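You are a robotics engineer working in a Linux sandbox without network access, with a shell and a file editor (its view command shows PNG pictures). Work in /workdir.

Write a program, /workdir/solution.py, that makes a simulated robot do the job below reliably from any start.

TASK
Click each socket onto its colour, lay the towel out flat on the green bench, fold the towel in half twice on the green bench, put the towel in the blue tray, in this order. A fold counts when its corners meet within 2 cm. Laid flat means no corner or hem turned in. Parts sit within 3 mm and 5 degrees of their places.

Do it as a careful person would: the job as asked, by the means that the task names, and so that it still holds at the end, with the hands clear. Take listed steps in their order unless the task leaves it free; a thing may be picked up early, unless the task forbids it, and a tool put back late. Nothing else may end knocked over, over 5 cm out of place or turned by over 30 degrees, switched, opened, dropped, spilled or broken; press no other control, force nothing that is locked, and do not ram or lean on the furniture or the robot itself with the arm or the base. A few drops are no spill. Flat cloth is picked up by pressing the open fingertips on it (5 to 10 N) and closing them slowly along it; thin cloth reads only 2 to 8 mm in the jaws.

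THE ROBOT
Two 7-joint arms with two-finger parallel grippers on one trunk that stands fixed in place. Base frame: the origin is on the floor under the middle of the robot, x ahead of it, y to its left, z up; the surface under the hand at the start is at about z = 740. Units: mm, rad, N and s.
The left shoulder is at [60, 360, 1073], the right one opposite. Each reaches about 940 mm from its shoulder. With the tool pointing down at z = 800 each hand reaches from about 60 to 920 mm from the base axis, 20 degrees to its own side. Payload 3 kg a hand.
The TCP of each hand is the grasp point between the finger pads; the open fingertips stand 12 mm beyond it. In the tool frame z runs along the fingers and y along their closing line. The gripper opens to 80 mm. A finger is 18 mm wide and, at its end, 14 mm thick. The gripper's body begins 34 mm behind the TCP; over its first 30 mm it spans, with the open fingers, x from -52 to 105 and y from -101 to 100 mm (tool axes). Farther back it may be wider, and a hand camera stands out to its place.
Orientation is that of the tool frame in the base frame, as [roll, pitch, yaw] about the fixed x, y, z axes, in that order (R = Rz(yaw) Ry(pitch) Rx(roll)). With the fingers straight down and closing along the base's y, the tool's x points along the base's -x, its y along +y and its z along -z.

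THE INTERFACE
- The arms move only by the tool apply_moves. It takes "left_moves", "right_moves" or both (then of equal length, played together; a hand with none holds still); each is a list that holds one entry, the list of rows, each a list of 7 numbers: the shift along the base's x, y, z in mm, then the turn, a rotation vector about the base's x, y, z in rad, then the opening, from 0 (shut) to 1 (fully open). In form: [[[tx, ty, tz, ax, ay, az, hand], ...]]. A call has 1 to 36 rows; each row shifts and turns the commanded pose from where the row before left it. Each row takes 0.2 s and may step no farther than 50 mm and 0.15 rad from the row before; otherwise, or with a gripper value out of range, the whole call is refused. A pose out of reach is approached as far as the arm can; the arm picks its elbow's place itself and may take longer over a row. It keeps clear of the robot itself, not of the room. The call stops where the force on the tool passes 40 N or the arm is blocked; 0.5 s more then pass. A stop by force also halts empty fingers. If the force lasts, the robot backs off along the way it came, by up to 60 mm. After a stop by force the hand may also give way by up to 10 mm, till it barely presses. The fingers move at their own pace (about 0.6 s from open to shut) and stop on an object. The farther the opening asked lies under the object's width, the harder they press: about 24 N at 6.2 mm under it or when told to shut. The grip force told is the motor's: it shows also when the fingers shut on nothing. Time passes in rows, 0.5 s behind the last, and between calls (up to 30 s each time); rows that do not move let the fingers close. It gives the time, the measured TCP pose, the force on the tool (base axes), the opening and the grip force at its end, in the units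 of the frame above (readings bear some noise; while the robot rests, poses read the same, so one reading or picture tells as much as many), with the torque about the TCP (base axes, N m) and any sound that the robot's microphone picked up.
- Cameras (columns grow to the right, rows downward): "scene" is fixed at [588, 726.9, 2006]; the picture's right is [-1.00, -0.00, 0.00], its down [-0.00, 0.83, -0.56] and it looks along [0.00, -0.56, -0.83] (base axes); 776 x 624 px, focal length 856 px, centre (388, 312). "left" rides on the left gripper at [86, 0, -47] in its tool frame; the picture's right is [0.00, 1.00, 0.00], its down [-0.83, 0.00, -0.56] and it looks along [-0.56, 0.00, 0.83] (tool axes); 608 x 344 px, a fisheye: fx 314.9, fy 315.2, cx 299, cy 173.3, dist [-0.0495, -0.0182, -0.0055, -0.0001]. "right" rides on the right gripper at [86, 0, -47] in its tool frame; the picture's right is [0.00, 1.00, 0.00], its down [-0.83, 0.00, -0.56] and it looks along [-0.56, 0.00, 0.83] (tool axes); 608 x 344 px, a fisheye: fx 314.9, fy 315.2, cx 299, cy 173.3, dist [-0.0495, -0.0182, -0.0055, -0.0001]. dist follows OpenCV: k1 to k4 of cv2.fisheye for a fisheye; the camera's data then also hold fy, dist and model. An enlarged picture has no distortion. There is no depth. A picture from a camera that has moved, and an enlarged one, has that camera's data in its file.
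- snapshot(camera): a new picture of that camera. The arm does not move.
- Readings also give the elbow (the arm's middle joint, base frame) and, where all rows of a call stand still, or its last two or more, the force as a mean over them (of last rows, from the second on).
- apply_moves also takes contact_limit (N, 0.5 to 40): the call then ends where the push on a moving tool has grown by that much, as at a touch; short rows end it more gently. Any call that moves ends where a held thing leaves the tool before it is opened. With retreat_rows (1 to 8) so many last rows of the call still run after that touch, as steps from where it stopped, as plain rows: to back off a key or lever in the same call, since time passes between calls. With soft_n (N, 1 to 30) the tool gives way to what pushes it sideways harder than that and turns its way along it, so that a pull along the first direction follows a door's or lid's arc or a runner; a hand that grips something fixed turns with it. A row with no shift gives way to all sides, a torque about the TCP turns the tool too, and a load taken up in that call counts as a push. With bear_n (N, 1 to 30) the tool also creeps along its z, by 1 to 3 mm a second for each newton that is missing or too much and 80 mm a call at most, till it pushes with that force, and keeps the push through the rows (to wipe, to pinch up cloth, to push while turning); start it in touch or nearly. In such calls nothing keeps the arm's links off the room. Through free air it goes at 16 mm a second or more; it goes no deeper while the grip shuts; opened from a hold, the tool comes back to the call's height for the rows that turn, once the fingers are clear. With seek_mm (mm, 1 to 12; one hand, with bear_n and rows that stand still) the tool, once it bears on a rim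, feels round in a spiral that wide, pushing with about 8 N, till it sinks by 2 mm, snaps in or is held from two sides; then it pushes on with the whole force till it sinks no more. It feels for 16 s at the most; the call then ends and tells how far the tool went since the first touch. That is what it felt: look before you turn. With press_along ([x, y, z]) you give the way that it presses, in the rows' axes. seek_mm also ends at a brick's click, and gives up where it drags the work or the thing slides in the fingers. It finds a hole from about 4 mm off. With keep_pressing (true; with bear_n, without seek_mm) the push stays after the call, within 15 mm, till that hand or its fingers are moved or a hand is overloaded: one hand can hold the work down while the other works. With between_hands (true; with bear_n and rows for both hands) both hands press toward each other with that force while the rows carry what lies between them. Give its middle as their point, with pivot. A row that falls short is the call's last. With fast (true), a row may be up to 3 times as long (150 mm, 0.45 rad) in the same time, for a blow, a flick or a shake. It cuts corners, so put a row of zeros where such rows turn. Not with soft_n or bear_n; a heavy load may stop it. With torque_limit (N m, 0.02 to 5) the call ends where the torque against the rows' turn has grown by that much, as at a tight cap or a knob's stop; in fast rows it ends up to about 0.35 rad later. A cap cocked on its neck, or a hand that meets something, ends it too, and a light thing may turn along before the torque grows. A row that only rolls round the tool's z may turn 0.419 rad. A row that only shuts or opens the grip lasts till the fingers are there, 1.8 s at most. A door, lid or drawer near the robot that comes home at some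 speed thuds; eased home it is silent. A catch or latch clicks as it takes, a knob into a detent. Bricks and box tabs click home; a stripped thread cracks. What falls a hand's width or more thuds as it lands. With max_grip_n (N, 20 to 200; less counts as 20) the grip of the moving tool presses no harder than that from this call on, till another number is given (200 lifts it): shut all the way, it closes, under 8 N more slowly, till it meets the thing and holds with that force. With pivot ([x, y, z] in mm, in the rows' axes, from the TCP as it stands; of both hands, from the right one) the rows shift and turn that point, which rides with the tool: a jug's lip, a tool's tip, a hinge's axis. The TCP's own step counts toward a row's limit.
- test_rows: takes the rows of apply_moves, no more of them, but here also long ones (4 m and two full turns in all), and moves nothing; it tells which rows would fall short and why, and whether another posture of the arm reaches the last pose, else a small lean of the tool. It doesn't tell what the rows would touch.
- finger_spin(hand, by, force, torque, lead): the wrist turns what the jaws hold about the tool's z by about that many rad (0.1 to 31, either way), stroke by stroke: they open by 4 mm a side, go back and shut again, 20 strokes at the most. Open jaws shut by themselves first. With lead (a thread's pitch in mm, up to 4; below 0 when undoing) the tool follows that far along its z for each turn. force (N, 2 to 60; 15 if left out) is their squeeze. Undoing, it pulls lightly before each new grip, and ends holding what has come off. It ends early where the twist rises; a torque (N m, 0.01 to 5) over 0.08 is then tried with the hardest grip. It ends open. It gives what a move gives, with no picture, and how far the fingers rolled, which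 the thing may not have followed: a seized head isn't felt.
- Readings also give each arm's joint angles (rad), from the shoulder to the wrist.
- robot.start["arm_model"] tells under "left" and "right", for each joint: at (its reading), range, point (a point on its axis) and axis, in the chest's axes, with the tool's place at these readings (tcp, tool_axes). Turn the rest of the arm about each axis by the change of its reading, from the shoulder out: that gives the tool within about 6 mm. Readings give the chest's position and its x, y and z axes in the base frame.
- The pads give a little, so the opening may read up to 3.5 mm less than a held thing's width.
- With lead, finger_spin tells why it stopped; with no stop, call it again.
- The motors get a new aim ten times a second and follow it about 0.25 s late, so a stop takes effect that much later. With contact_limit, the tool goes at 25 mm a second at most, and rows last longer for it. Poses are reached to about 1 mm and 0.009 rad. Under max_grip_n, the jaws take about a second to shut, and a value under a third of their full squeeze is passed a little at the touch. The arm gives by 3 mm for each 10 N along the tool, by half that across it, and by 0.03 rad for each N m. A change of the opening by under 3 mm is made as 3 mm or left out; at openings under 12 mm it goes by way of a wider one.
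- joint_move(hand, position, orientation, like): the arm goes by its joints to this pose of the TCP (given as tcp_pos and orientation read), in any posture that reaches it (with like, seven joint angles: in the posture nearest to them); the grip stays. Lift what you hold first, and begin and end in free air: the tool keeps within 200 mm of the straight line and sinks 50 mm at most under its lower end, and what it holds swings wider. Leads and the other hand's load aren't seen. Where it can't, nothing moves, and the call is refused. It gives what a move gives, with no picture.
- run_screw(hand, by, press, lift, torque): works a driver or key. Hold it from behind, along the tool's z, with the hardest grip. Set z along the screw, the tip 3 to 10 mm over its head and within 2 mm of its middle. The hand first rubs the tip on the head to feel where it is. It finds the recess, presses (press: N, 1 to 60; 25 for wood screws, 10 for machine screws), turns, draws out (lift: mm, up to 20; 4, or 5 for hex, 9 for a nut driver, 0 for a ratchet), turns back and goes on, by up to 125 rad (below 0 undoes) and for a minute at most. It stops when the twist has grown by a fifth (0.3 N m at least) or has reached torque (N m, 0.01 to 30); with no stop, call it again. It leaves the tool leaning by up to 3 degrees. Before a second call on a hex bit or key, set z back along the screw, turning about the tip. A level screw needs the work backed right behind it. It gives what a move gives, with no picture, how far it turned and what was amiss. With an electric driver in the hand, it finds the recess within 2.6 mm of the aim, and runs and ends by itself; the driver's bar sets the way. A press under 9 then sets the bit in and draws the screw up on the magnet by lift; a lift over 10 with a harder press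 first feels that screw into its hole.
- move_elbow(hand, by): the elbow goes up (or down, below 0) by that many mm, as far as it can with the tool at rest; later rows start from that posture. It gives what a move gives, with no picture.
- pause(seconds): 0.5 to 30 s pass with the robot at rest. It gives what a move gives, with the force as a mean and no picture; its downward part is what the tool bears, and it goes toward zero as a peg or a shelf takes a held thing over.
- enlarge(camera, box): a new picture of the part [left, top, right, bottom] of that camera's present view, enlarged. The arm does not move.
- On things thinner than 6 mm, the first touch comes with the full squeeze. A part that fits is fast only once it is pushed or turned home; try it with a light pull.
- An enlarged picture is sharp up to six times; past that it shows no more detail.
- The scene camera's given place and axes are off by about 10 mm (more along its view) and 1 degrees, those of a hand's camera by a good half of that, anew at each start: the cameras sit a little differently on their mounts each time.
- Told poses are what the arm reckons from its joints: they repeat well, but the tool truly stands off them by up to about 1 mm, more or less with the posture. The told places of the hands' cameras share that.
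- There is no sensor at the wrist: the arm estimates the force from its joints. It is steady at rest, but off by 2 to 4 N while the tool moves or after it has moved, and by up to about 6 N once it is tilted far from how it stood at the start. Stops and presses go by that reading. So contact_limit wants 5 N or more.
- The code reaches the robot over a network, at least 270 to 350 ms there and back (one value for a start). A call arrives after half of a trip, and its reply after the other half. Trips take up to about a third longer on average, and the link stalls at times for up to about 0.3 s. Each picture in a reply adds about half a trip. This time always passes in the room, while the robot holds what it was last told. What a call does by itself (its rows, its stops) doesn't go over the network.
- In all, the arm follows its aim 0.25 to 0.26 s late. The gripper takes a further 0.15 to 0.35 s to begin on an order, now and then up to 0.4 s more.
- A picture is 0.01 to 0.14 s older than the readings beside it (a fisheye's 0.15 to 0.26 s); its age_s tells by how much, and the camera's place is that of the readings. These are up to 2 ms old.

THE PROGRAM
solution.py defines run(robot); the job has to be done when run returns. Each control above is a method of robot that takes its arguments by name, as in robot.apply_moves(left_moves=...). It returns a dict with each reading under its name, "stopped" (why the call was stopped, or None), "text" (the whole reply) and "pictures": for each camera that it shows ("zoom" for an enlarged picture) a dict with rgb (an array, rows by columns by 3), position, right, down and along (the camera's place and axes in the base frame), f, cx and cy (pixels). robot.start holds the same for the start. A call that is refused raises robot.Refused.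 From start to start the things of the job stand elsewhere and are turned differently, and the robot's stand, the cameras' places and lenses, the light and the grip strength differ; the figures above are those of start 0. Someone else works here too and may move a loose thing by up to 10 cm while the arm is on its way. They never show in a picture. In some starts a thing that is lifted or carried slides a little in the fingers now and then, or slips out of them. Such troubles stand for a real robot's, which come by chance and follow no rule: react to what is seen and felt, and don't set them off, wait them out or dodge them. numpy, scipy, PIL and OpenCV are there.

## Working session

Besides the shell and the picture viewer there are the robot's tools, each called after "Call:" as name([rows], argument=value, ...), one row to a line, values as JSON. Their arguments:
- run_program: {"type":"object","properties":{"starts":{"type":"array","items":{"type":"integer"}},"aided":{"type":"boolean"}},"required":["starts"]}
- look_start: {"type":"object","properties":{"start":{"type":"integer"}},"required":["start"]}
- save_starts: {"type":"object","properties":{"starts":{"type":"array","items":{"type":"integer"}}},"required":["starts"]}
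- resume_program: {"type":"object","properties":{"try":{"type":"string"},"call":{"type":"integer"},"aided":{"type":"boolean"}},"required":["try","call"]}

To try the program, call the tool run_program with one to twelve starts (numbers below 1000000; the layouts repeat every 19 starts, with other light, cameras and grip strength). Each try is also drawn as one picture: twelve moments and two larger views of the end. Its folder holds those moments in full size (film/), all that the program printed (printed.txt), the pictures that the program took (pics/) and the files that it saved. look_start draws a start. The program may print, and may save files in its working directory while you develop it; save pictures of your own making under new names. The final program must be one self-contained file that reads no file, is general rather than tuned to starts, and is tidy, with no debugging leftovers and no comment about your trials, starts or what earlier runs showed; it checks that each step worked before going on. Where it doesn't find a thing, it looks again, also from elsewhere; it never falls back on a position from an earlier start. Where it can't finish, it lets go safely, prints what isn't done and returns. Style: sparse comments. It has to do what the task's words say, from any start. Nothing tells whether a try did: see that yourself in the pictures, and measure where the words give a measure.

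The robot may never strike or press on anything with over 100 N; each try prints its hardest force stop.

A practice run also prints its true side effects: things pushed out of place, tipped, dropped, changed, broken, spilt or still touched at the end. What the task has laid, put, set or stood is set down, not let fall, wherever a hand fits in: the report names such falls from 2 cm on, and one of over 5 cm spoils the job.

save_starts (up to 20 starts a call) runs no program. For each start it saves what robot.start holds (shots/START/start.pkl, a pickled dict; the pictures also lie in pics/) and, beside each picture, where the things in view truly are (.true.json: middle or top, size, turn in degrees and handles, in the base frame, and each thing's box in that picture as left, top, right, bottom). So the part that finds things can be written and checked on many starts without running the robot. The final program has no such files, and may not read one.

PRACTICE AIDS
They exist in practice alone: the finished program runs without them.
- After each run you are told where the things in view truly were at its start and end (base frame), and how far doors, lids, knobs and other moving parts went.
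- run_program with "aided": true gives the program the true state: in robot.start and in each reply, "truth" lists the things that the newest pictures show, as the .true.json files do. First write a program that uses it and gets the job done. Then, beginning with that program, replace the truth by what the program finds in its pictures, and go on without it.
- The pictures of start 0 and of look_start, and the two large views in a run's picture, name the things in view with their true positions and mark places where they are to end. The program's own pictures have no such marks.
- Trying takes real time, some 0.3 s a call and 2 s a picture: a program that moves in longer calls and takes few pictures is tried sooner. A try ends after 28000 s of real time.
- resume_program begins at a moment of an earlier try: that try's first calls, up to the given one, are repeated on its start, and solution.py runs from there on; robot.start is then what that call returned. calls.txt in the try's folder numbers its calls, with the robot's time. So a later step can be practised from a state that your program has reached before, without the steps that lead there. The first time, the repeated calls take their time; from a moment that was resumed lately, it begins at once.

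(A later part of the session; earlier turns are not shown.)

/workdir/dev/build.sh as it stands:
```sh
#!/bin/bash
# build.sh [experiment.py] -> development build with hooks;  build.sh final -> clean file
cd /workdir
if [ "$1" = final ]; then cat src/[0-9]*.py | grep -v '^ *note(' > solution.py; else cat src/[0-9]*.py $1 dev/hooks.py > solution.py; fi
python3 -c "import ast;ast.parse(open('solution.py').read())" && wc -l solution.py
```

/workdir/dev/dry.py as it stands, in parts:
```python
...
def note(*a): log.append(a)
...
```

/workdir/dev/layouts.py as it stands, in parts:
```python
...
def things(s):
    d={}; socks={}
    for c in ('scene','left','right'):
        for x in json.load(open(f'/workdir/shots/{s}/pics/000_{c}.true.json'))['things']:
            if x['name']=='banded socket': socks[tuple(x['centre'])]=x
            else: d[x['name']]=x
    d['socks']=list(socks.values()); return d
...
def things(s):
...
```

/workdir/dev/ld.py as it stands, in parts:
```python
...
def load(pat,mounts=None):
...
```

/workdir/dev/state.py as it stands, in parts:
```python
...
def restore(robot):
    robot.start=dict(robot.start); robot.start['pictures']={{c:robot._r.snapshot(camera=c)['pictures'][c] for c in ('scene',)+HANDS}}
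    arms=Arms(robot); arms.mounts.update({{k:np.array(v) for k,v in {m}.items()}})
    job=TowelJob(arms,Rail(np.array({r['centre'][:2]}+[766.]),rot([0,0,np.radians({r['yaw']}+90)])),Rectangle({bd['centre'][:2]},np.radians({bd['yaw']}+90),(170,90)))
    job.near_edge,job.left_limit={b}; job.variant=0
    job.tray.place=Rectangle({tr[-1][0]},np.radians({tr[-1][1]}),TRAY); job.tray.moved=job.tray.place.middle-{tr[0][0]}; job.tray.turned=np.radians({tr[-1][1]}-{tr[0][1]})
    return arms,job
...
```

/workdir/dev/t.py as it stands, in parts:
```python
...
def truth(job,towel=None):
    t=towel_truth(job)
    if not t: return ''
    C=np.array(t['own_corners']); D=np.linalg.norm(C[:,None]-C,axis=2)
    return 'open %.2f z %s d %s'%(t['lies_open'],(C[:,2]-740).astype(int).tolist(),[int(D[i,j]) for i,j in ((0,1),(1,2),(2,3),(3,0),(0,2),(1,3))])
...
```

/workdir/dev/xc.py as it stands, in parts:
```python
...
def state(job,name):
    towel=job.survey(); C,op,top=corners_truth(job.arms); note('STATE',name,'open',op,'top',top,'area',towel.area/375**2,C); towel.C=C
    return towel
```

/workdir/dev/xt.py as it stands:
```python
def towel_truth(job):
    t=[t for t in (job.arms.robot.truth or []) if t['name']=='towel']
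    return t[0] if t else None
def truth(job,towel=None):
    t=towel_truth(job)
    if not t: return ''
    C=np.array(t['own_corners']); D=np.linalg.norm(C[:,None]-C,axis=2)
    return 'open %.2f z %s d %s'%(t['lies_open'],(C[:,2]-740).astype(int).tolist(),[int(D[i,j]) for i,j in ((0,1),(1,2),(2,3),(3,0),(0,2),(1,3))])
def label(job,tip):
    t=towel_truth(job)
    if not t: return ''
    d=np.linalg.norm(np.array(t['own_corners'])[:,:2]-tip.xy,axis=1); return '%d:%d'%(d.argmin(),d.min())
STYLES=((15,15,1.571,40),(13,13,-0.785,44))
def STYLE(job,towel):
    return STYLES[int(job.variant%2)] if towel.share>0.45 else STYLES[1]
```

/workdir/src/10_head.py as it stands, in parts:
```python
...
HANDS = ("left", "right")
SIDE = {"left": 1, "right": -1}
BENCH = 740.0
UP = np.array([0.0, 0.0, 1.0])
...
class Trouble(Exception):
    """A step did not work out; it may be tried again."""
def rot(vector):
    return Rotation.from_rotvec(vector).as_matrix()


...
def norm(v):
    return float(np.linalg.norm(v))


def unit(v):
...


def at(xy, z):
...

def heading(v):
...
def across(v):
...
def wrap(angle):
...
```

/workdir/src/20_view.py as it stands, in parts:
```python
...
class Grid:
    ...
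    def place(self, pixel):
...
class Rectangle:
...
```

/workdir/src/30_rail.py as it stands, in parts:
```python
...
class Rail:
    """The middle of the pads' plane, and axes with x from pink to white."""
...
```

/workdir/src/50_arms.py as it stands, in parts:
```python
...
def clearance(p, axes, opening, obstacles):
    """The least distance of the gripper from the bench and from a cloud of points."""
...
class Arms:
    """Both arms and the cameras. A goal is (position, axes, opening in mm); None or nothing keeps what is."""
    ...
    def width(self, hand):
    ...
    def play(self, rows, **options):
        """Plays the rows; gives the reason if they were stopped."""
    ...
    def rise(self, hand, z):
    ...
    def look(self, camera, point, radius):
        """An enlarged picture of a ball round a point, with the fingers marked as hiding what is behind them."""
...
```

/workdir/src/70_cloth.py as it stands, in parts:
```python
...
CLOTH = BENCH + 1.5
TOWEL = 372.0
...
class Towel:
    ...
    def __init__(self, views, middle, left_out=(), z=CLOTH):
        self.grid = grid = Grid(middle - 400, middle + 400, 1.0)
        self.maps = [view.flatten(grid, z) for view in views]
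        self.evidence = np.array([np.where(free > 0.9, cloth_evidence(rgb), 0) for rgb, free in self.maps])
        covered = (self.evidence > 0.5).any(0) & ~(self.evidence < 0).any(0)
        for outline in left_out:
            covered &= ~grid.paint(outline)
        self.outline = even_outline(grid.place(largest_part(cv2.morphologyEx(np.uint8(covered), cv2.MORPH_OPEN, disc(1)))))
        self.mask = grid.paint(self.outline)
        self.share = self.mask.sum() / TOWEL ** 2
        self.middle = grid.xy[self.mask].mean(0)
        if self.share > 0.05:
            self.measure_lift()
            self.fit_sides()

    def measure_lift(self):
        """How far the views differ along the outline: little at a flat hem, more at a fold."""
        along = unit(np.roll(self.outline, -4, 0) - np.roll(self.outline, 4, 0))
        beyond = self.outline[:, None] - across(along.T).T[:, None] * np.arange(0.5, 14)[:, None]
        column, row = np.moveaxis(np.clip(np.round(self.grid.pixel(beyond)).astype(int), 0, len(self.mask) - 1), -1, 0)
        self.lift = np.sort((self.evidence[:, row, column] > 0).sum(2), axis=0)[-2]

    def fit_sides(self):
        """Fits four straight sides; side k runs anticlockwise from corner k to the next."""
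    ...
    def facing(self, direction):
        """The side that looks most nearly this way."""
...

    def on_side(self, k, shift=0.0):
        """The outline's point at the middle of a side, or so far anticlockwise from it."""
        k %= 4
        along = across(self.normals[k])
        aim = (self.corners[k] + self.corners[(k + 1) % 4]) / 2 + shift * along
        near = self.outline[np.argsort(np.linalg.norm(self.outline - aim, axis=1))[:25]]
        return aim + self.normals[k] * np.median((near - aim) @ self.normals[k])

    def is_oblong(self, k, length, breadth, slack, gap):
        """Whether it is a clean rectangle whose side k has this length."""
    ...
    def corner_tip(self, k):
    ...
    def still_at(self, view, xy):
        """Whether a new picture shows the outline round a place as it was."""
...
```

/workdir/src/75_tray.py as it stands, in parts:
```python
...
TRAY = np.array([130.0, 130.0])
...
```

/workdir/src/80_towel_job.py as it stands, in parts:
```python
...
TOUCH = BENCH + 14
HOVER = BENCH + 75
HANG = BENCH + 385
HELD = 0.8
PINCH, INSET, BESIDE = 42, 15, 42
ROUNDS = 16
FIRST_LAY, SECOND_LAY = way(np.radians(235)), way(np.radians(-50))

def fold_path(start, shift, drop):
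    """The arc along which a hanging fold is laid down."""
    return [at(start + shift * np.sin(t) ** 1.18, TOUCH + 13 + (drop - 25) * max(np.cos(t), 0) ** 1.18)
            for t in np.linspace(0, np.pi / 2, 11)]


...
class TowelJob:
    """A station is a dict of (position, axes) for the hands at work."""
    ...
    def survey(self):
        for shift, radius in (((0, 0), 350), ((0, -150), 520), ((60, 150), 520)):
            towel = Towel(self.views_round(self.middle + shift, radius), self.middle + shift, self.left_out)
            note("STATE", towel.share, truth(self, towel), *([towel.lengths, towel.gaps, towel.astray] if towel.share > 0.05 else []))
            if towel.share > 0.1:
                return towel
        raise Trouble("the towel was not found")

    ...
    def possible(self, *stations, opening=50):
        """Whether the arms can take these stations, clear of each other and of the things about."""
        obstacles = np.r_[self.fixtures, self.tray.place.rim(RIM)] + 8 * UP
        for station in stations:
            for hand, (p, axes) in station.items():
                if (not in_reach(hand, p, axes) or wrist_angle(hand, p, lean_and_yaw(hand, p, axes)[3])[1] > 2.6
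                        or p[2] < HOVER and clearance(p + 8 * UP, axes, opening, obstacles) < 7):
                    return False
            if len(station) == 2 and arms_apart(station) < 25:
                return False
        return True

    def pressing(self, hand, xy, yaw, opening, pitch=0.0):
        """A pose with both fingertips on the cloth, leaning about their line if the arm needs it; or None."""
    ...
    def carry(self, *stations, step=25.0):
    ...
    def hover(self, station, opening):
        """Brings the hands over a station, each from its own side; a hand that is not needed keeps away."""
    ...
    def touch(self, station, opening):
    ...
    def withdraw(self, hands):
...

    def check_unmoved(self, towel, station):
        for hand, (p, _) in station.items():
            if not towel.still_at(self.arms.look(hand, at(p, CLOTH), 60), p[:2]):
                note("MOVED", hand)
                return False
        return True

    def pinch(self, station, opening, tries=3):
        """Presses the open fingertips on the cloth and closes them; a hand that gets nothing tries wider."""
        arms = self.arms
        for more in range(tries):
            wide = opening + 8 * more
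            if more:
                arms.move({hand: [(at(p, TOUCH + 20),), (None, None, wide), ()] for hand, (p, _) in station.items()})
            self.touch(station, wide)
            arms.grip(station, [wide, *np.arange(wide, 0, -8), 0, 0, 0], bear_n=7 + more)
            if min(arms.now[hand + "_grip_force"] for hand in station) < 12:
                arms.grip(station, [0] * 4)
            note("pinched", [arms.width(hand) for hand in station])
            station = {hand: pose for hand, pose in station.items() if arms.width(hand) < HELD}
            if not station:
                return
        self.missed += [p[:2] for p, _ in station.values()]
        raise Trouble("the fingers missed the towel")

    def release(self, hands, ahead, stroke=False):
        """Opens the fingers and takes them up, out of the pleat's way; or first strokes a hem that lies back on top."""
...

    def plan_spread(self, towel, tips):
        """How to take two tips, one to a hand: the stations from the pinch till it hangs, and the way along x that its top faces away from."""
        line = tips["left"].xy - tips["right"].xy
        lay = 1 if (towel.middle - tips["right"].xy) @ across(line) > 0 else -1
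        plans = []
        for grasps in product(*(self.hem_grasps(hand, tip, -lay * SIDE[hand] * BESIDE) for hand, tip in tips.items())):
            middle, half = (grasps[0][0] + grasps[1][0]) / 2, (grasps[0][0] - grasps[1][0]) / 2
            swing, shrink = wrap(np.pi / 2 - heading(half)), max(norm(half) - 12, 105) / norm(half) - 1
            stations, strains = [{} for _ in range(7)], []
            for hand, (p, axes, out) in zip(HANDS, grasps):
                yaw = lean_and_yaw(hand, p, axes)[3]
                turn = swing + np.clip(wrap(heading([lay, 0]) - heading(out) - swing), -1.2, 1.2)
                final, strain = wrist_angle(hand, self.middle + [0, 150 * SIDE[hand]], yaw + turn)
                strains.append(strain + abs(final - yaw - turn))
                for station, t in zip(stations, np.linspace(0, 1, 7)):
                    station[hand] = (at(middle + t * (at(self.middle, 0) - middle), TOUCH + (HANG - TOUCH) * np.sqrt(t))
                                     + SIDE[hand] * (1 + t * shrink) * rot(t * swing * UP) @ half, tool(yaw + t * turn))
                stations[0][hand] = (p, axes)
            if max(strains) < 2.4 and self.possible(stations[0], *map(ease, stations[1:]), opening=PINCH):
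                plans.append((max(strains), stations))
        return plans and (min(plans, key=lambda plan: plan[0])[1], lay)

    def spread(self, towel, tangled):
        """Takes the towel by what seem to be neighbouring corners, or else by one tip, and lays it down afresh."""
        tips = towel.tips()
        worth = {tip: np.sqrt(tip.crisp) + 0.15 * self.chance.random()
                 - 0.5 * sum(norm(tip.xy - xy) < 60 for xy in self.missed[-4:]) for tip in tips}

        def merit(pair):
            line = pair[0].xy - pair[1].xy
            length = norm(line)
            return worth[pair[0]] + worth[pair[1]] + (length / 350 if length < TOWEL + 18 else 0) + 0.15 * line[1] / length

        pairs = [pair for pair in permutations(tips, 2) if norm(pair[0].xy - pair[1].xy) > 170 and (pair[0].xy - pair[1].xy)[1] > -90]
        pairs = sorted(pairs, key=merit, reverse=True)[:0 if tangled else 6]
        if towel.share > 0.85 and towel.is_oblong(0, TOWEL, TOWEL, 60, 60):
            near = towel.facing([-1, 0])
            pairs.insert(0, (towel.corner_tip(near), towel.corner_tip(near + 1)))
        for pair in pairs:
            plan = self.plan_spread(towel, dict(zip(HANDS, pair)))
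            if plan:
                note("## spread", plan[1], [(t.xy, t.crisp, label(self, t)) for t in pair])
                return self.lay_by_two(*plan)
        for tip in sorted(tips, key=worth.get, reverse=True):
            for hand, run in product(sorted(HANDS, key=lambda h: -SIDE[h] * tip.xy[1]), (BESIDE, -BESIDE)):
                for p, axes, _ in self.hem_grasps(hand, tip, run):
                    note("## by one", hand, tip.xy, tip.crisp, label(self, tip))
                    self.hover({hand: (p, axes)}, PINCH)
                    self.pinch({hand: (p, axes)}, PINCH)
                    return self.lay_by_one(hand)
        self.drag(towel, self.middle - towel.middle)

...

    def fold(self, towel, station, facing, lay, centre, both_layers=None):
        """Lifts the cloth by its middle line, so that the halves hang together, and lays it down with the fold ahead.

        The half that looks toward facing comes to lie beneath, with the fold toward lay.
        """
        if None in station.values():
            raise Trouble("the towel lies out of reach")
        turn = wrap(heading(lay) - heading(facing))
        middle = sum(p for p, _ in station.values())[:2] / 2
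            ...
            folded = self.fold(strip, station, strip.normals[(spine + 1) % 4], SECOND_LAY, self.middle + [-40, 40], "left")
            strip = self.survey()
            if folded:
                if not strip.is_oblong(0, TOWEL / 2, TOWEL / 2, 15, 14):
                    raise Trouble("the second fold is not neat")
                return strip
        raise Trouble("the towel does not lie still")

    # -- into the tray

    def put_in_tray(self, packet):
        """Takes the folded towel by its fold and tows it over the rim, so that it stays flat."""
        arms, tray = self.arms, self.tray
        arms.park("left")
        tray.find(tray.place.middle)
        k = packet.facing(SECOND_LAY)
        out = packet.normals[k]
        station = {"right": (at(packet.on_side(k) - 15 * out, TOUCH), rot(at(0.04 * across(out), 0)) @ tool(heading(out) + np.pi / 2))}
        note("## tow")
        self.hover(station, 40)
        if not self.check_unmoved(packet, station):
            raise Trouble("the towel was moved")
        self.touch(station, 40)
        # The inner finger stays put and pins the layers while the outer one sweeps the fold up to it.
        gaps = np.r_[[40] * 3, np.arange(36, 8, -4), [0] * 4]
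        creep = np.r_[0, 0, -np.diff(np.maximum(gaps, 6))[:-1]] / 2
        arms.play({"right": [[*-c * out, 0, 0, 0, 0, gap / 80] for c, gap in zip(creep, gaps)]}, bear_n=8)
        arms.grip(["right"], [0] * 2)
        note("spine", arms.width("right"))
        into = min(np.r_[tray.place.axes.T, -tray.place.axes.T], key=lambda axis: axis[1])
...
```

```bash
cd /workdir; cp -r src dev/src_042; python3 - <<'EOF'
import re
p='src/70_cloth.py'; s=open(p).read()
s=s.replace('''            self.measure_lift()
            self.fit_sides()
''','''            self.fit_sides()
            self.measure_lift()
''')
s=s.replace('''        """How far the views differ along the outline: little at a flat hem, more at a fold."""
''','''        """How far the views differ: along the outline, little at a flat hem; at the corners, as a rough height in mm."""
        disputed = self.grid.xy[(self.evidence > 0.3).any(0) & (self.evidence < -0.3).any(0)]
        self.curls = (np.linalg.norm(self.corners[:, None] - disputed, axis=2) < 35).sum(1) / 40
''')
s=s.replace('''    def on_side(self, k, shift=0.0):
        """The outline's point at the middle of a side, or so far anticlockwise from it."""
        k %= 4
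        along = across(self.normals[k])
        aim = (self.corners[k] + self.corners[(k + 1) % 4]) / 2 + shift * along
''','''    def on_side(self, k):
        """The outline's point at the middle of a side."""
        k %= 4
        aim = (self.corners[k] + self.corners[(k + 1) % 4]) / 2
''')
open(p,'w').write(s)

p='src/80_towel_job.py'; s=open(p).read()
s=s.replace('''HELD = 0.8
PINCH, INSET, BESIDE = 42, 15, 42
''','''FOLD_HANG = BENCH + 205
HELD, HELD_DOUBLE = 0.8, 3.3
PINCH, INSET = 42, 15
''')
s=s.replace('''def fold_path(start, shift, drop):
    """The arc along which a hanging fold is laid down."""
    return [at(start + shift * np.sin(t) ** 1.18, TOUCH + 13 + (drop - 25) * max(np.cos(t), 0) ** 1.18)
            for t in np.linspace(0, np.pi / 2, 11)]
''','''def arc_course(centre, lay):
    """Points and headings along which a hanging fold is laid down round a centre."""
    start = centre - 121 * lay
    return [(at(start, FOLD_HANG), heading(lay))] + [
        (at(start + 196 * lay * np.sin(t) ** 1.18, TOUCH + 13 + 157 * max(np.cos(t), 0) ** 1.18), heading(lay))
        for t in np.linspace(0, np.pi / 2, 11)]


def edge_course(start, lay):
    """The same for a fold that is first drawn in over the bench's edge, which keeps its ends from turning under."""
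    low, turn = BENCH + 140, heading(lay)
    bend = [start + [115, 0] + 126 * np.array([np.sin(abs(a)), np.sign(a) * (1 - np.cos(a))]) for a in np.linspace(0, turn, 6)]
    return ([(at(start, FOLD_HANG), 0), (at(start, low), 0)]
            + [(at(xy, low - 15 * t), t * turn) for xy, t in zip(bend, np.linspace(0, 1, 6))]
            + [(at(bend[-1] + 150 * lay, TOUCH + 13), turn)])
''')
s=s.replace('''            note("STATE", towel.share, truth(self, towel), *([towel.lengths, towel.gaps, towel.astray] if''','''            note("STATE", towel.share, truth(self, towel), *([towel.lengths, towel.gaps, towel.astray, towel.curls] if''')
s=s.replace('''                        or p[2] < HOVER and clearance(p + 8 * UP, axes, opening, obstacles) < 7):''','''                        or p[2] < HOVER and min(clearance(p + 8 * UP, axes, o, obstacles) for o in (0, opening / 2, opening)) < 7):''')
a=s.index('    def fold(self'); b=s.index('    # -- into the tray')
s=s[:a]+'''    def fold_stations(self, station, facing, course):
        """The stations that lift the cloth by its middle line, so that the halves hang together, and take it along a course.

        The half that looks toward facing comes to lie beneath, with the fold ahead.
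        """
        if None in station.values():
            raise Trouble("the towel lies out of reach")
        middle = sum(p for p, _ in station.values())[:2] / 2
        course = [(p, wrap(angle - heading(facing))) for p, angle in course]
        swing = [(at(middle + t * (course[0][0][:2] - middle), FOLD_HANG), t * course[0][1]) for t in np.linspace(0, 1, 8)]
        stations = [{hand: (point + rot(turn * UP) @ at(p[:2] - middle + 2 * unit(p[:2] - middle), 0), rot(turn * UP) @ axes)
                     for hand, (p, axes) in station.items()} for point, turn in swing + course[1:]]
        if not self.possible(station, *map(ease, stations[::2] + stations[-1:])):
            raise Trouble("the towel lies where it cannot be folded")
        return stations

    def reach_unmoved(self, towel, station, opening):
        """Brings the hands over a station; tells whether the towel still lies there as it did."""
        self.hover(station, opening)
        if all(towel.still_at(self.arms.look(hand, at(p, CLOTH), 60), p[:2]) for hand, (p, _) in station.items()):
            return True
        note("MOVED")
        self.withdraw(station)
        return False

    def on_hem(self, hand, towel, side, inside, lean=0.0):
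        """A pose that pinches a pleat square to a side, at its middle."""
        out = towel.normals[side % 4]
        return self.pressing(hand, towel.on_side(side) - inside * out, heading(-out), 60, -lean)

    def fold_once(self, towel):
        for _ in range(3):
            near = towel.facing([-1, 0])
            station = {hand: self.on_hem(hand, towel, near - SIDE[hand], 11) for hand in HANDS}
            stations = self.fold_stations(station, towel.normals[near], arc_course(self.middle + [10, 0], FIRST_LAY))
            note("## fold 1")
            if self.reach_unmoved(towel, station, 52):
                self.pinch(station, 52)
                self.carry(*stations[:8])
                self.carry(*stations[8:], step=20)
                self.release(HANDS, FIRST_LAY)
                strip = self.survey()
                if not strip.is_oblong(strip.facing(FIRST_LAY), TOWEL + 1, TOWEL / 2, 13, 13):
                    raise Trouble("the first fold is not neat")
                return strip
            towel = self.survey()
        raise Trouble("the towel does not lie still")

    def fold_again(self, strip):
        arms = self.arms
        for _ in range(3):
            spine = strip.facing(FIRST_LAY)
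            station = {"left": self.on_hem("left", strip, spine + 2, 8, 0.25), "right": self.on_hem("right", strip, spine, 13, 0.06)}
            course = edge_course(np.array([self.near_edge - 45, self.middle[1] + 137]), SECOND_LAY)
            stations = self.fold_stations(station, strip.normals[(spine + 1) % 4], course)
            stroke = dict(station, left=self.on_hem("left", strip, spine + 2, 14) or station["left"])
            note("## fold 2")
            if self.reach_unmoved(strip, stroke, 52):
                # Stroking the upper hem back bares the lower one, so that the fingers get both.
                self.touch(stroke, 52)
                arms.play({"left": [[*c * strip.normals[spine], 0, 0, 0, 0, 52 / 80] for c in (0, 0, 3, 3, 3, 0)]}, bear_n=5)
                arms.rise("left", TOUCH + 14)
                self.pinch(station, 52)
                self.carry(*stations[:9])
                note("hangs", [arms.width(hand) for hand in HANDS], arms.look("scene", at(course[1][0], 800), 200).name, truth(self))
                self.carry(*stations[9:], step=20)
                self.release(HANDS, SECOND_LAY)
                packet = self.survey()
                if not packet.is_oblong(0, TOWEL / 2, TOWEL / 2, 15, 14):
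                    raise Trouble("the second fold is not neat")
                return packet
            strip = self.survey()
        raise Trouble("the towel does not lie still")

'''+s[b:]
a=s.index('    def check_unmoved'); b=s.index('    def pinch(')
s=s[:a]+s[b:]
s=s.replace('''        self.hover(station, 40)
        if not self.check_unmoved(packet, station):
''','''        if not self.reach_unmoved(packet, station, 40):
''')
s=s.replace('def plan_spread(self, towel, tips):','def plan_spread(self, towel, tips, beside):').replace('-lay * SIDE[hand] * BESIDE','-lay * SIDE[hand] * beside')
s=s.replace('''        if towel.share > 0.85 and towel.is_oblong(0, TOWEL, TOWEL, 60, 60):
            near = towel.facing([-1, 0])
            pairs.insert(0, (towel.corner_tip(near), towel.corner_tip(near + 1)))
        for pair in pairs:
            plan = self.plan_spread(towel, dict(zip(HANDS, pair)))
''','''        nearly_flat = towel.share > 0.85 and towel.is_oblong(0, TOWEL, TOWEL, 60, 60)
        if nearly_flat:
            near = towel.facing([-1, 0])
            pairs.insert(0, (towel.corner_tip(near), towel.corner_tip(near + 1)))
        for pair in pairs:
            plan = self.plan_spread(towel, dict(zip(HANDS, pair)), 70 if nearly_flat else 42)
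''')
s=s.replace('(BESIDE, -BESIDE)','(42, -42)')
open(p,'w').write(s)
EOF
cat > dev/x18.py <<'EOF'
def run(robot):
    arms,job=restore(robot)
    P=job.fold_again(job.survey())
    job.put_in_tray(P)
EOF
cat dev/dry.py; grep -n -B9 '## fold 2' runs/042_start3/log.txt | cut -c1-150
```

```text
exec(open('/workdir/dev/mock.py').read())
log=[]
def note(*a): log.append(a)
for n in map(int,sys.argv[1:] or range(19)):
    job=make_job(n); print('layout',n,job.middle,job.near_edge,round(job.left_limit),job.tray.place.middle)
    def survey(poly):
        def f():
            job.views_round0(job.middle,350); return painted(poly)
        return f
    for off,ang in (((0,0),0),((20,0),0.1),((-20,0),-0.1)):
      try:
        sq=Rectangle(job.middle+off,ang,[187,187]).outline(); T=painted(sq)
        log.clear(); job.spread(T,False); print('   ',[l[:2] for l in log if '##' in l[0]]) if log[0][1]!=-1 else 0; job.spread(painted(Rectangle(job.middle+off,ang,[100,187]).outline()),True); job.survey=survey(sq); job.survey(); log.clear()
        job.drag(T,np.array([80.,0]))
        for k in range(4):
            log.clear(); job.sweep(T,k)
            if not log: print('   no sweep',T.corners[k])
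        job.survey=survey(Rectangle(job.middle+[10,0]+off,heading(FIRST_LAY)+ang/2,[93,187]).outline()); S=job.fold_once(T)
        job.survey=survey(Rectangle(job.middle+[-40,40]+off,heading(SECOND_LAY),[93,93]).outline()); P=job.fold_again(S)
        job.put_in_tray(P)
      except Trouble as e: print('   TROUBLE',off,e,[l[0] for l in log][-1:]); job.let_go()
166-  #138 t=332 5  (l [348.4,-159.0,811.9] (1 -1 1) 29.40 0) (r [636.9,-363.4,811.1] (2 -2 1) 30.40 0)  
167-  #139 t=333 3  (l [307.5,-128.8,849.9] (0 0 -1) 29.40 0) (r [677.7,-392.7,850.4] (0 -1 -1) 30.40 0)  
168-  #140 t=337 14  (l [679.4,-42.4,1107.2] (-2 -1 1) 80.10 0) (r [417.4,-332.1,1105.2] (4 -1 1) 79.80 0)  
169-  #141 v046_views_round left
170-  #142 v047_views_round right
171-  #143 t=341 12  (l [418.1,-25.9,1106.1] (0 -2 1) 80.10 0) (r [679.1,-317.6,1106.5] (0 -1 0) 79.80 0)  
172-  #144 v048_views_round left
173-  #145 v049_views_round right
174-STATE 0.52 open 0.52 z [3, 9, 1, 1] d [363, 9, 366, 5, 363, 366] [189.0,381.2,188.2,371.2] [3.6,5.3,2.3,4.2] [0.5,1.16,0.49,2.15]
175:## fold 2
```

```bash
cd /workdir; cat dev/mock.py | head -80; timeout 550 python3 dev/dry.py 1 2 3 7 12 16 2>&1 | cut -c1-170 | head -50
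```

```text
exec(open('/workdir/dev/ld.py').read()); exec(open('/workdir/dev/xt.py').read())
sys.path.insert(0,'/workdir/dev'); import layouts
class Fake:
    class Refused(Exception): pass
    truth=None
    def __init__(s,n):
        s.start=pickle.load(open(f'/workdir/shots/{n}/start.pkl','rb')); s.now=dict(s.start); s.calls=0; s.rows=0; s.worst=999; s.verbose=False
    def apply_moves(s,**kw):
        s.calls+=1; now=dict(s.now); n=len(next(v for k,v in kw.items() if 'moves' in k)[0]); s.rows+=n
        assert 1<=n<=36
        P={h:[np.array(now[h+'_tcp_pos'],float),Rotation.from_euler('xyz',now[h+'_orientation']).as_matrix()] for h in HANDS}
        for i in range(n):
            for h in HANDS:
                if h+'_moves' in kw:
                    r=np.array(kw[h+'_moves'][0][i]); assert len(kw[h+'_moves'][0])==n and norm(r[:3])<=50 and norm(r[3:6])<=0.15 and 0<=r[6]<=1,r
                    P[h]=[P[h][0]+r[:3],rot(r[3:6])@P[h][1]]; now[h+'_gripper_width']=max(80*r[6],2.4); now[h+'_grip_force']=30
                    if not 215<skeleton(h,*P[h])[1]<710 and sys._getframe(3).f_code.co_name not in ('travel','views_round'): print('   !reach',h,P[h][0],round(skeleton(h,*P[h])[1]),sys._getframe(3).f_code.co_name,sys._getframe(4).f_code.co_name)
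            a=arms_apart(P)
            if a<20: print('   !apart',round(a),P['left'][0],P['right'][0],sys._getframe(3).f_code.co_name,sys._getframe(4).f_code.co_name)
            if kw.get('contact_limit')==5 and norm(P['left'][0]-P['right'][0])>290: break
        for h in HANDS:
            now[h+'_tcp_pos']=P[h][0].tolist(); now[h+'_orientation']=Rotation.from_matrix(P[h][1]).as_euler('xyz').tolist()
        now['stopped']=None; s.now=now; return now
    def pause(s,**k): return s.now
class Paint:
    name='x'
    def __init__(s,poly): s.poly=poly
    def flatten(s,grid,z):
        return np.where(grid.paint(s.poly)[...,None],[150.,40,40],[60.,110,70]),np.ones(grid.shape)
def painted(poly): return Towel([Paint(poly)]*2,np.mean(poly,0))
def make_job(n):
    d=layouts.things(n); arms=Arms(Fake(n)); arms.straighten=lambda h:None
    r=d['socket rail']; b=d['socket board']; t=d['blue tray']; g=d['green bench']
    rail=Rail(at(r['centre'],PAD_LEVEL),rot([0,0,np.radians(r['yaw']+90)])); board=Rectangle(b['centre'][:2],np.radians(b['yaw']+90),[170,90])
    job=TowelJob(arms,rail,board); job.variant=0; job.near_edge=g['top'][0]-405-5
    job.tray.place=Rectangle([job.middle[0]+20,min(job.left_limit-645,t['centre'][1])],0,TRAY); job.tray.find=lambda xy:None
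    job.check_unmoved=lambda *a:True; job.check_in_tray=lambda:None; arms.look=lambda *a:Paint(None)
    job.views_round0=job.views_round
    return job
layout 1 [ 540.  -222.6] 260.0 39 [ 560.  -605.6]
Traceback (most recent call last):
  File "/workdir/dev/dry.py", line 18, in <module>
    job.survey=survey(Rectangle(job.middle+[10,0]+off,heading(FIRST_LAY)+ang/2,[93,187]).outline()); S=job.fold_once(T)
                                                                                                       ~~~~~~~~~~~~~^^^
  File "/workdir/src/80_towel_job.py", line 423, in fold_once
    if self.reach_unmoved(towel, station, 52):
       ~~~~~~~~~~~~~~~~~~^^^^^^^^^^^^^^^^^^^^
  File "/workdir/src/80_towel_job.py", line 406, in reach_unmoved
    if all(towel.still_at(self.arms.look(hand, at(p, CLOTH), 60), p[:2]) for hand, (p, _) in station.items()):
       ~~~^^^^^^^^^^^^^^^^^^^^^^^^^^^^^^^^^^^^^^^^^^^^^^^^^^^^^^^^^^^^^^^^^^^^^^^^^^^^^^^^^^^^^^^^^^^^^^^^^^^
  File "/workdir/src/80_towel_job.py", line 406, in <genexpr>
    if all(towel.still_at(self.arms.look(hand, at(p, CLOTH), 60), p[:2]) for hand, (p, _) in station.items()):
           ~~~~~~~~~~~~~~^^^^^^^^^^^^^^^^^^^^^^^^^^^^^^^^^^^^^^^^^^^^^^^
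  File "/workdir/src/70_cloth.py", line 123, in still_at
    rgb, free = view.flatten(self.grid, CLOTH)
                ~~~~~~~~~~~~^^^^^^^^^^^^^^^^^^
  File "<string>", line 29, in flatten
  File "/workdir/src/20_view.py", line 123, in paint
    cv2.fillPoly(mask, [np.round(self.pixel(outline)).astype(np.int32)], 1)
                                 ~~~~~~~~~~^^^^^^^^^
  File "/workdir/src/20_view.py", line 116, in pixel
    return ((np.asarray(xy)[..., :2] - self.low) / self.cell)[..., ::-1]
             ~~~~~~~~~~~~~~^^^^^^^^^
IndexError: too many indices for array: array is 0-dimensional, but 1 were indexed
```

```bash
cd /workdir; sed -i 's/^def make_job(n):/Towel.still_at=lambda *a:True\ndef make_job(n):/' dev/mock.py; timeout 550 python3 dev/dry.py 1 2 3 7 12 16 2>&1 | cut -c1-170 | head -50
```

```text
layout 1 [ 540.  -222.6] 260.0 39 [ 560.  -605.6]
   no sweep [727.   -17.61]
layout 2 [ 540.   -239.92] 260.0 22 [ 560.   -622.92]
layout 3 [ 540. -182.] 260.0 80 [ 560. -565.]
layout 7 [ 572.   -158.05] 360.0 104 [ 592.   -541.05]
layout 12 [572. -32.] 360.0 230 [ 592. -415.]
layout 16 [540.   -99.28] 260.0 163 [ 560.   -482.28]
```

```bash
cd /workdir; cat > dev/state.py <<'EOF'
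# state.py run:call ... -> prints a restore() for resumed experiments
import sys,re,glob,pickle,numpy as np
sys.path.insert(0,'/workdir/dev'); from layouts import things
S=[]
for arg in sys.argv[1:]:
    run,call=arg.split(':'); call=int(call); s=int(run.split('start')[1]); d=things(s%19)
    m={}
    for f in sorted(glob.glob(f'/workdir/runs/{run}/v*_views_round.pkl'))[:4]:
        x=pickle.load(open(f,'rb')); m[x['camera']]=x['mount'].tolist()
    log=open(f'/workdir/runs/{run}/log.txt').read()
    b=[float(x) for x in re.search(r'^bench (\S+) (\S+)',log,re.M).groups()]
    k=re.search(r'^  #%d '%(call+1),log,re.M); head=log[:k.start()] if k else log
    tr=re.findall(r'^tray (\S+) (\S+)',head,re.M); t=float(re.findall(r' t=(\d+)',head)[-1])
    r=d['socket rail']; bd=d['socket board']
    S.append(dict(t=t,m=m,rail=(r['centre'][:2],r['yaw']),board=(bd['centre'][:2],bd['yaw']),b=b,tr=[(eval(a),float(c)) for a,c in (tr[0],tr[-1])],name=arg))
print(f'''
STATES={S}
def restore(robot):
    S=min(STATES,key=lambda S:abs(S['t']-robot.start['clock'])); note('RESUMED',S['name'],robot.start['clock'])
    robot.start=dict(robot.start); robot.start['pictures']={{c:robot._r.snapshot(camera=c)['pictures'][c] for c in ('scene',)+HANDS}}
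    arms=Arms(robot); arms.mounts.update({{k:np.array(v) for k,v in S['m'].items()}})
    job=TowelJob(arms,Rail(np.array(S['rail'][0]+[766.]),rot([0,0,np.radians(S['rail'][1]+90)])),Rectangle(S['board'][0],np.radians(S['board'][1]+90),(170,90)))
    job.near_edge,job.left_limit=S['b']; job.variant=STATES.index(S); (a,u),(b,v)=S['tr']
    job.tray.place=Rectangle(b,np.radians(v),TRAY); job.tray.moved=job.tray.place.middle-a; job.tray.turned=np.radians(v-u)
    return arms,job
''')
EOF
cat > dev/res.sh <<'EOF'
#!/bin/bash
# res.sh exp.py run:call ...
cd /workdir; e=$1; shift; (cat dev/xt.py; python3 dev/state.py "$@"; cat dev/$e) > dev/t.py; dev/build.sh dev/t.py
EOF
for r in 042_start2 042_start18 042_start14; do grep -B9 '## fold 2' runs/$r/log.txt | grep -E ' t=' | head -2 | cut -c1-100; done
```

```text
  #88 t=205 5  (l [347.7,-217.7,812.2] (-1 -2 -2) 29.50 0) (r [638.2,-422.7,811.2] (1 0 0) 30.50 0) 
  #89 t=207 3  (l [306.4,-188.4,849.0] (0 -1 -1) 29.50 0) (r [679.5,-451.1,850.9] (0 1 0) 30.50 0)  
  #102 t=231 5  (l [347.8,-172.0,812.1] (0 1 -1) 30.40 0) (r [637.9,-371.6,811.1] (1 -1 -4) 30.40 0)
  #103 t=233 3  (l [306.5,-143.0,850.1] (0 0 0) 30.40 0) (r [679.9,-400.4,850.4] (-1 0 -2) 30.40 0) 
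  #120 t=269 14  (l [676.8,-37.6,1108.4] (0 -2 -1) 79.90 0) (r [417.7,-328.0,1105.7] (1 -1 1) 79.90 
  #123 t=273 12  (l [418.6,-22.7,1108.4] (1 -1 0) 79.90 0) (r [679.4,-312.7,1105.3] (-1 -1 -1) 79.90
```

```bash
cd /workdir; dev/res.sh x18.py 042_start2:89 042_start18:103 042_start3:139
```

```text
1955 solution.py
```

Call:
resume_program(try="042_start2", call=89, aided=true)

```text
start 2: the program ran to its end; ended at 319 s after 49 calls; force stops 1, the hardest at 40 N; side effects: towel tray was pushed out of place; picture: runs/045_start2/film.png
truly, at the start (base frame, mm): socket rail middle [572.0, 67.0, 762.0], turned -97.0 degrees; banded socket middle [508.0, 159.0, 768.0], turned -169.0 degrees; banded socket middle [552.0, 249.0, 768.0], turned 40.0 degrees; banded socket middle [368.0, 245.0, 768.0], turned -154.0 degrees; banded socket middle [513.0, 227.0, 768.0], turned 58.0 degrees; banded socket middle [471.0, 163.0, 768.0], turned -65.0 degrees; banded socket middle [306.0, 188.0, 768.0], turned -114.0 degrees; banded socket middle [423.0, 287.0, 753.0], turned -1.0 degrees; banded socket middle [363.0, 138.0, 768.0], turned 154.0 degrees; towel middle [466.0, -168.0, 760.0], its own corners [[490.0, -194.0, 741.0], [544.0, -95.0, 750.0], [424.0, -86.0, 741.0], [405.0, -312.0, 769.0]], 28% lying open; green bench top [670.0, -160.0, 740.0], turned -90.0 degrees; towel tray top [447.0, -415.0, 744.0], turned -91.0 degrees; socket board middle [469.0, 167.0, 746.0], turned -91.0 degrees; blue tray middle [447.0, -415.0, 755.0], turned -91.0 degrees
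truly, at the end (base frame, mm): socket rail middle [572.0, 67.0, 762.0], turned -97.0 degrees; banded socket middle [508.0, 159.0, 768.0], turned -169.0 degrees; banded socket middle [552.0, 249.0, 768.0], turned 40.0 degrees; banded socket middle [368.0, 245.0, 768.0], turned -154.0 degrees; banded socket middle [513.0, 227.0, 768.0], turned 58.0 degrees; banded socket middle [471.0, 163.0, 768.0], turned -65.0 degrees; banded socket middle [306.0, 188.0, 768.0], turned -114.0 degrees; banded socket middle [423.0, 287.0, 753.0], turned -1.0 degrees; banded socket middle [363.0, 138.0, 768.0], turned 154.0 degrees; towel middle [565.0, -626.0, 748.0], its own corners [[643.0, -530.0, 748.0], [642.0, -527.0, 760.0], [648.0, -533.0, 745.0], [643.0, -528.0, 746.0]], 26% lying open; green bench top [670.0, -160.0, 740.0], turned -90.0 degrees; towel tray top [560.0, -621.0, 744.0], turned -90.0 degrees; blue tray middle [560.0, -621.0, 755.0], turned -90.0 degrees; orange t-shirt middle [967.0, -533.0, 786.0], its own corners (two of the hem, then the upper outer ends) [[868.0, -490.0, 742.0], [900.0, -509.0, 741.0], [870.0, -573.0, 770.0], [870.0, -559.0, 744.0]], the middle of its top edge [1025.0, -555.0, 819.0], 12% lying open
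```

Call:
resume_program(try="042_start18", call=103, aided=true)

```text
start 18: the program ran to its end; ended at 340 s after 49 calls; force stops 0; side effects: towel tray was pushed out of place; picture: runs/046_start18/film.png
truly, at the start (base frame, mm): socket rail middle [465.0, 112.0, 763.0], turned -90.0 degrees; banded socket middle [562.0, 190.0, 768.0], turned 138.0 degrees; banded socket middle [630.0, 241.0, 768.0], turned 126.0 degrees; banded socket middle [315.0, 293.0, 749.0], turned -174.0 degrees; banded socket middle [342.0, 187.0, 768.0], turned 13.0 degrees; banded socket middle [517.0, 233.0, 768.0], turned -4.0 degrees; banded socket middle [390.0, 168.0, 768.0], turned -128.0 degrees; banded socket middle [486.0, 181.0, 768.0], turned 46.0 degrees; banded socket middle [428.0, 246.0, 768.0], turned -94.0 degrees; towel middle [517.0, -145.0, 762.0], its own corners [[541.0, -165.0, 741.0], [615.0, -61.0, 741.0], [519.0, -64.0, 742.0], [458.0, -274.0, 747.0]], 24% lying open; green bench top [670.0, -160.0, 740.0], turned -90.0 degrees; towel tray top [496.0, -483.0, 744.0], turned -63.0 degrees; socket board middle [465.0, 170.0, 746.0], turned -90.0 degrees; blue tray middle [496.0, -483.0, 755.0], turned -63.0 degrees
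truly, at the end (base frame, mm): socket rail middle [465.0, 112.0, 763.0], turned -90.0 degrees; banded socket middle [562.0, 190.0, 768.0], turned 138.0 degrees; banded socket middle [630.0, 241.0, 768.0], turned 126.0 degrees; banded socket middle [315.0, 293.0, 749.0], turned -174.0 degrees; banded socket middle [342.0, 187.0, 768.0], turned 13.0 degrees; banded socket middle [517.0, 233.0, 768.0], turned -4.0 degrees; banded socket middle [390.0, 168.0, 768.0], turned -128.0 degrees; banded socket middle [486.0, 181.0, 768.0], turned 46.0 degrees; banded socket middle [428.0, 246.0, 768.0], turned -94.0 degrees; towel middle [549.0, -550.0, 748.0], its own corners [[611.0, -446.0, 766.0], [601.0, -445.0, 774.0], [618.0, -472.0, 753.0], [622.0, -446.0, 759.0]], 27% lying open; green bench top [670.0, -160.0, 740.0], turned -90.0 degrees; towel tray top [562.0, -572.0, 744.0], turned -90.0 degrees; blue tray middle [562.0, -572.0, 755.0], turned -90.0 degrees; orange t-shirt middle [967.0, -533.0, 786.0], its own corners (two of the hem, then the upper outer ends) [[868.0, -490.0, 742.0], [900.0, -509.0, 741.0], [870.0, -573.0, 770.0], [870.0, -559.0, 744.0]], the middle of its top edge [1025.0, -555.0, 819.0], 12% lying open
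(_Spy(robot))
         ~~~~^^^^^^^^^^^^^
  File "solution.py", line 1913, in run
    job.put_in_tray(P)
    ~~~~~~~~~~~~~~~^^^
  File "solution.py", line 1870, in put_in_tray
    self.check_in_tray()
    ~~~~~~~~~~~~~~~~~~^^
  File "solution.py", line 1877, in check_in_tray
    raise Trouble("the towel does not lie neatly in the tray")
<run_path>.Trouble: the towel does not lie neatly in the tray
```

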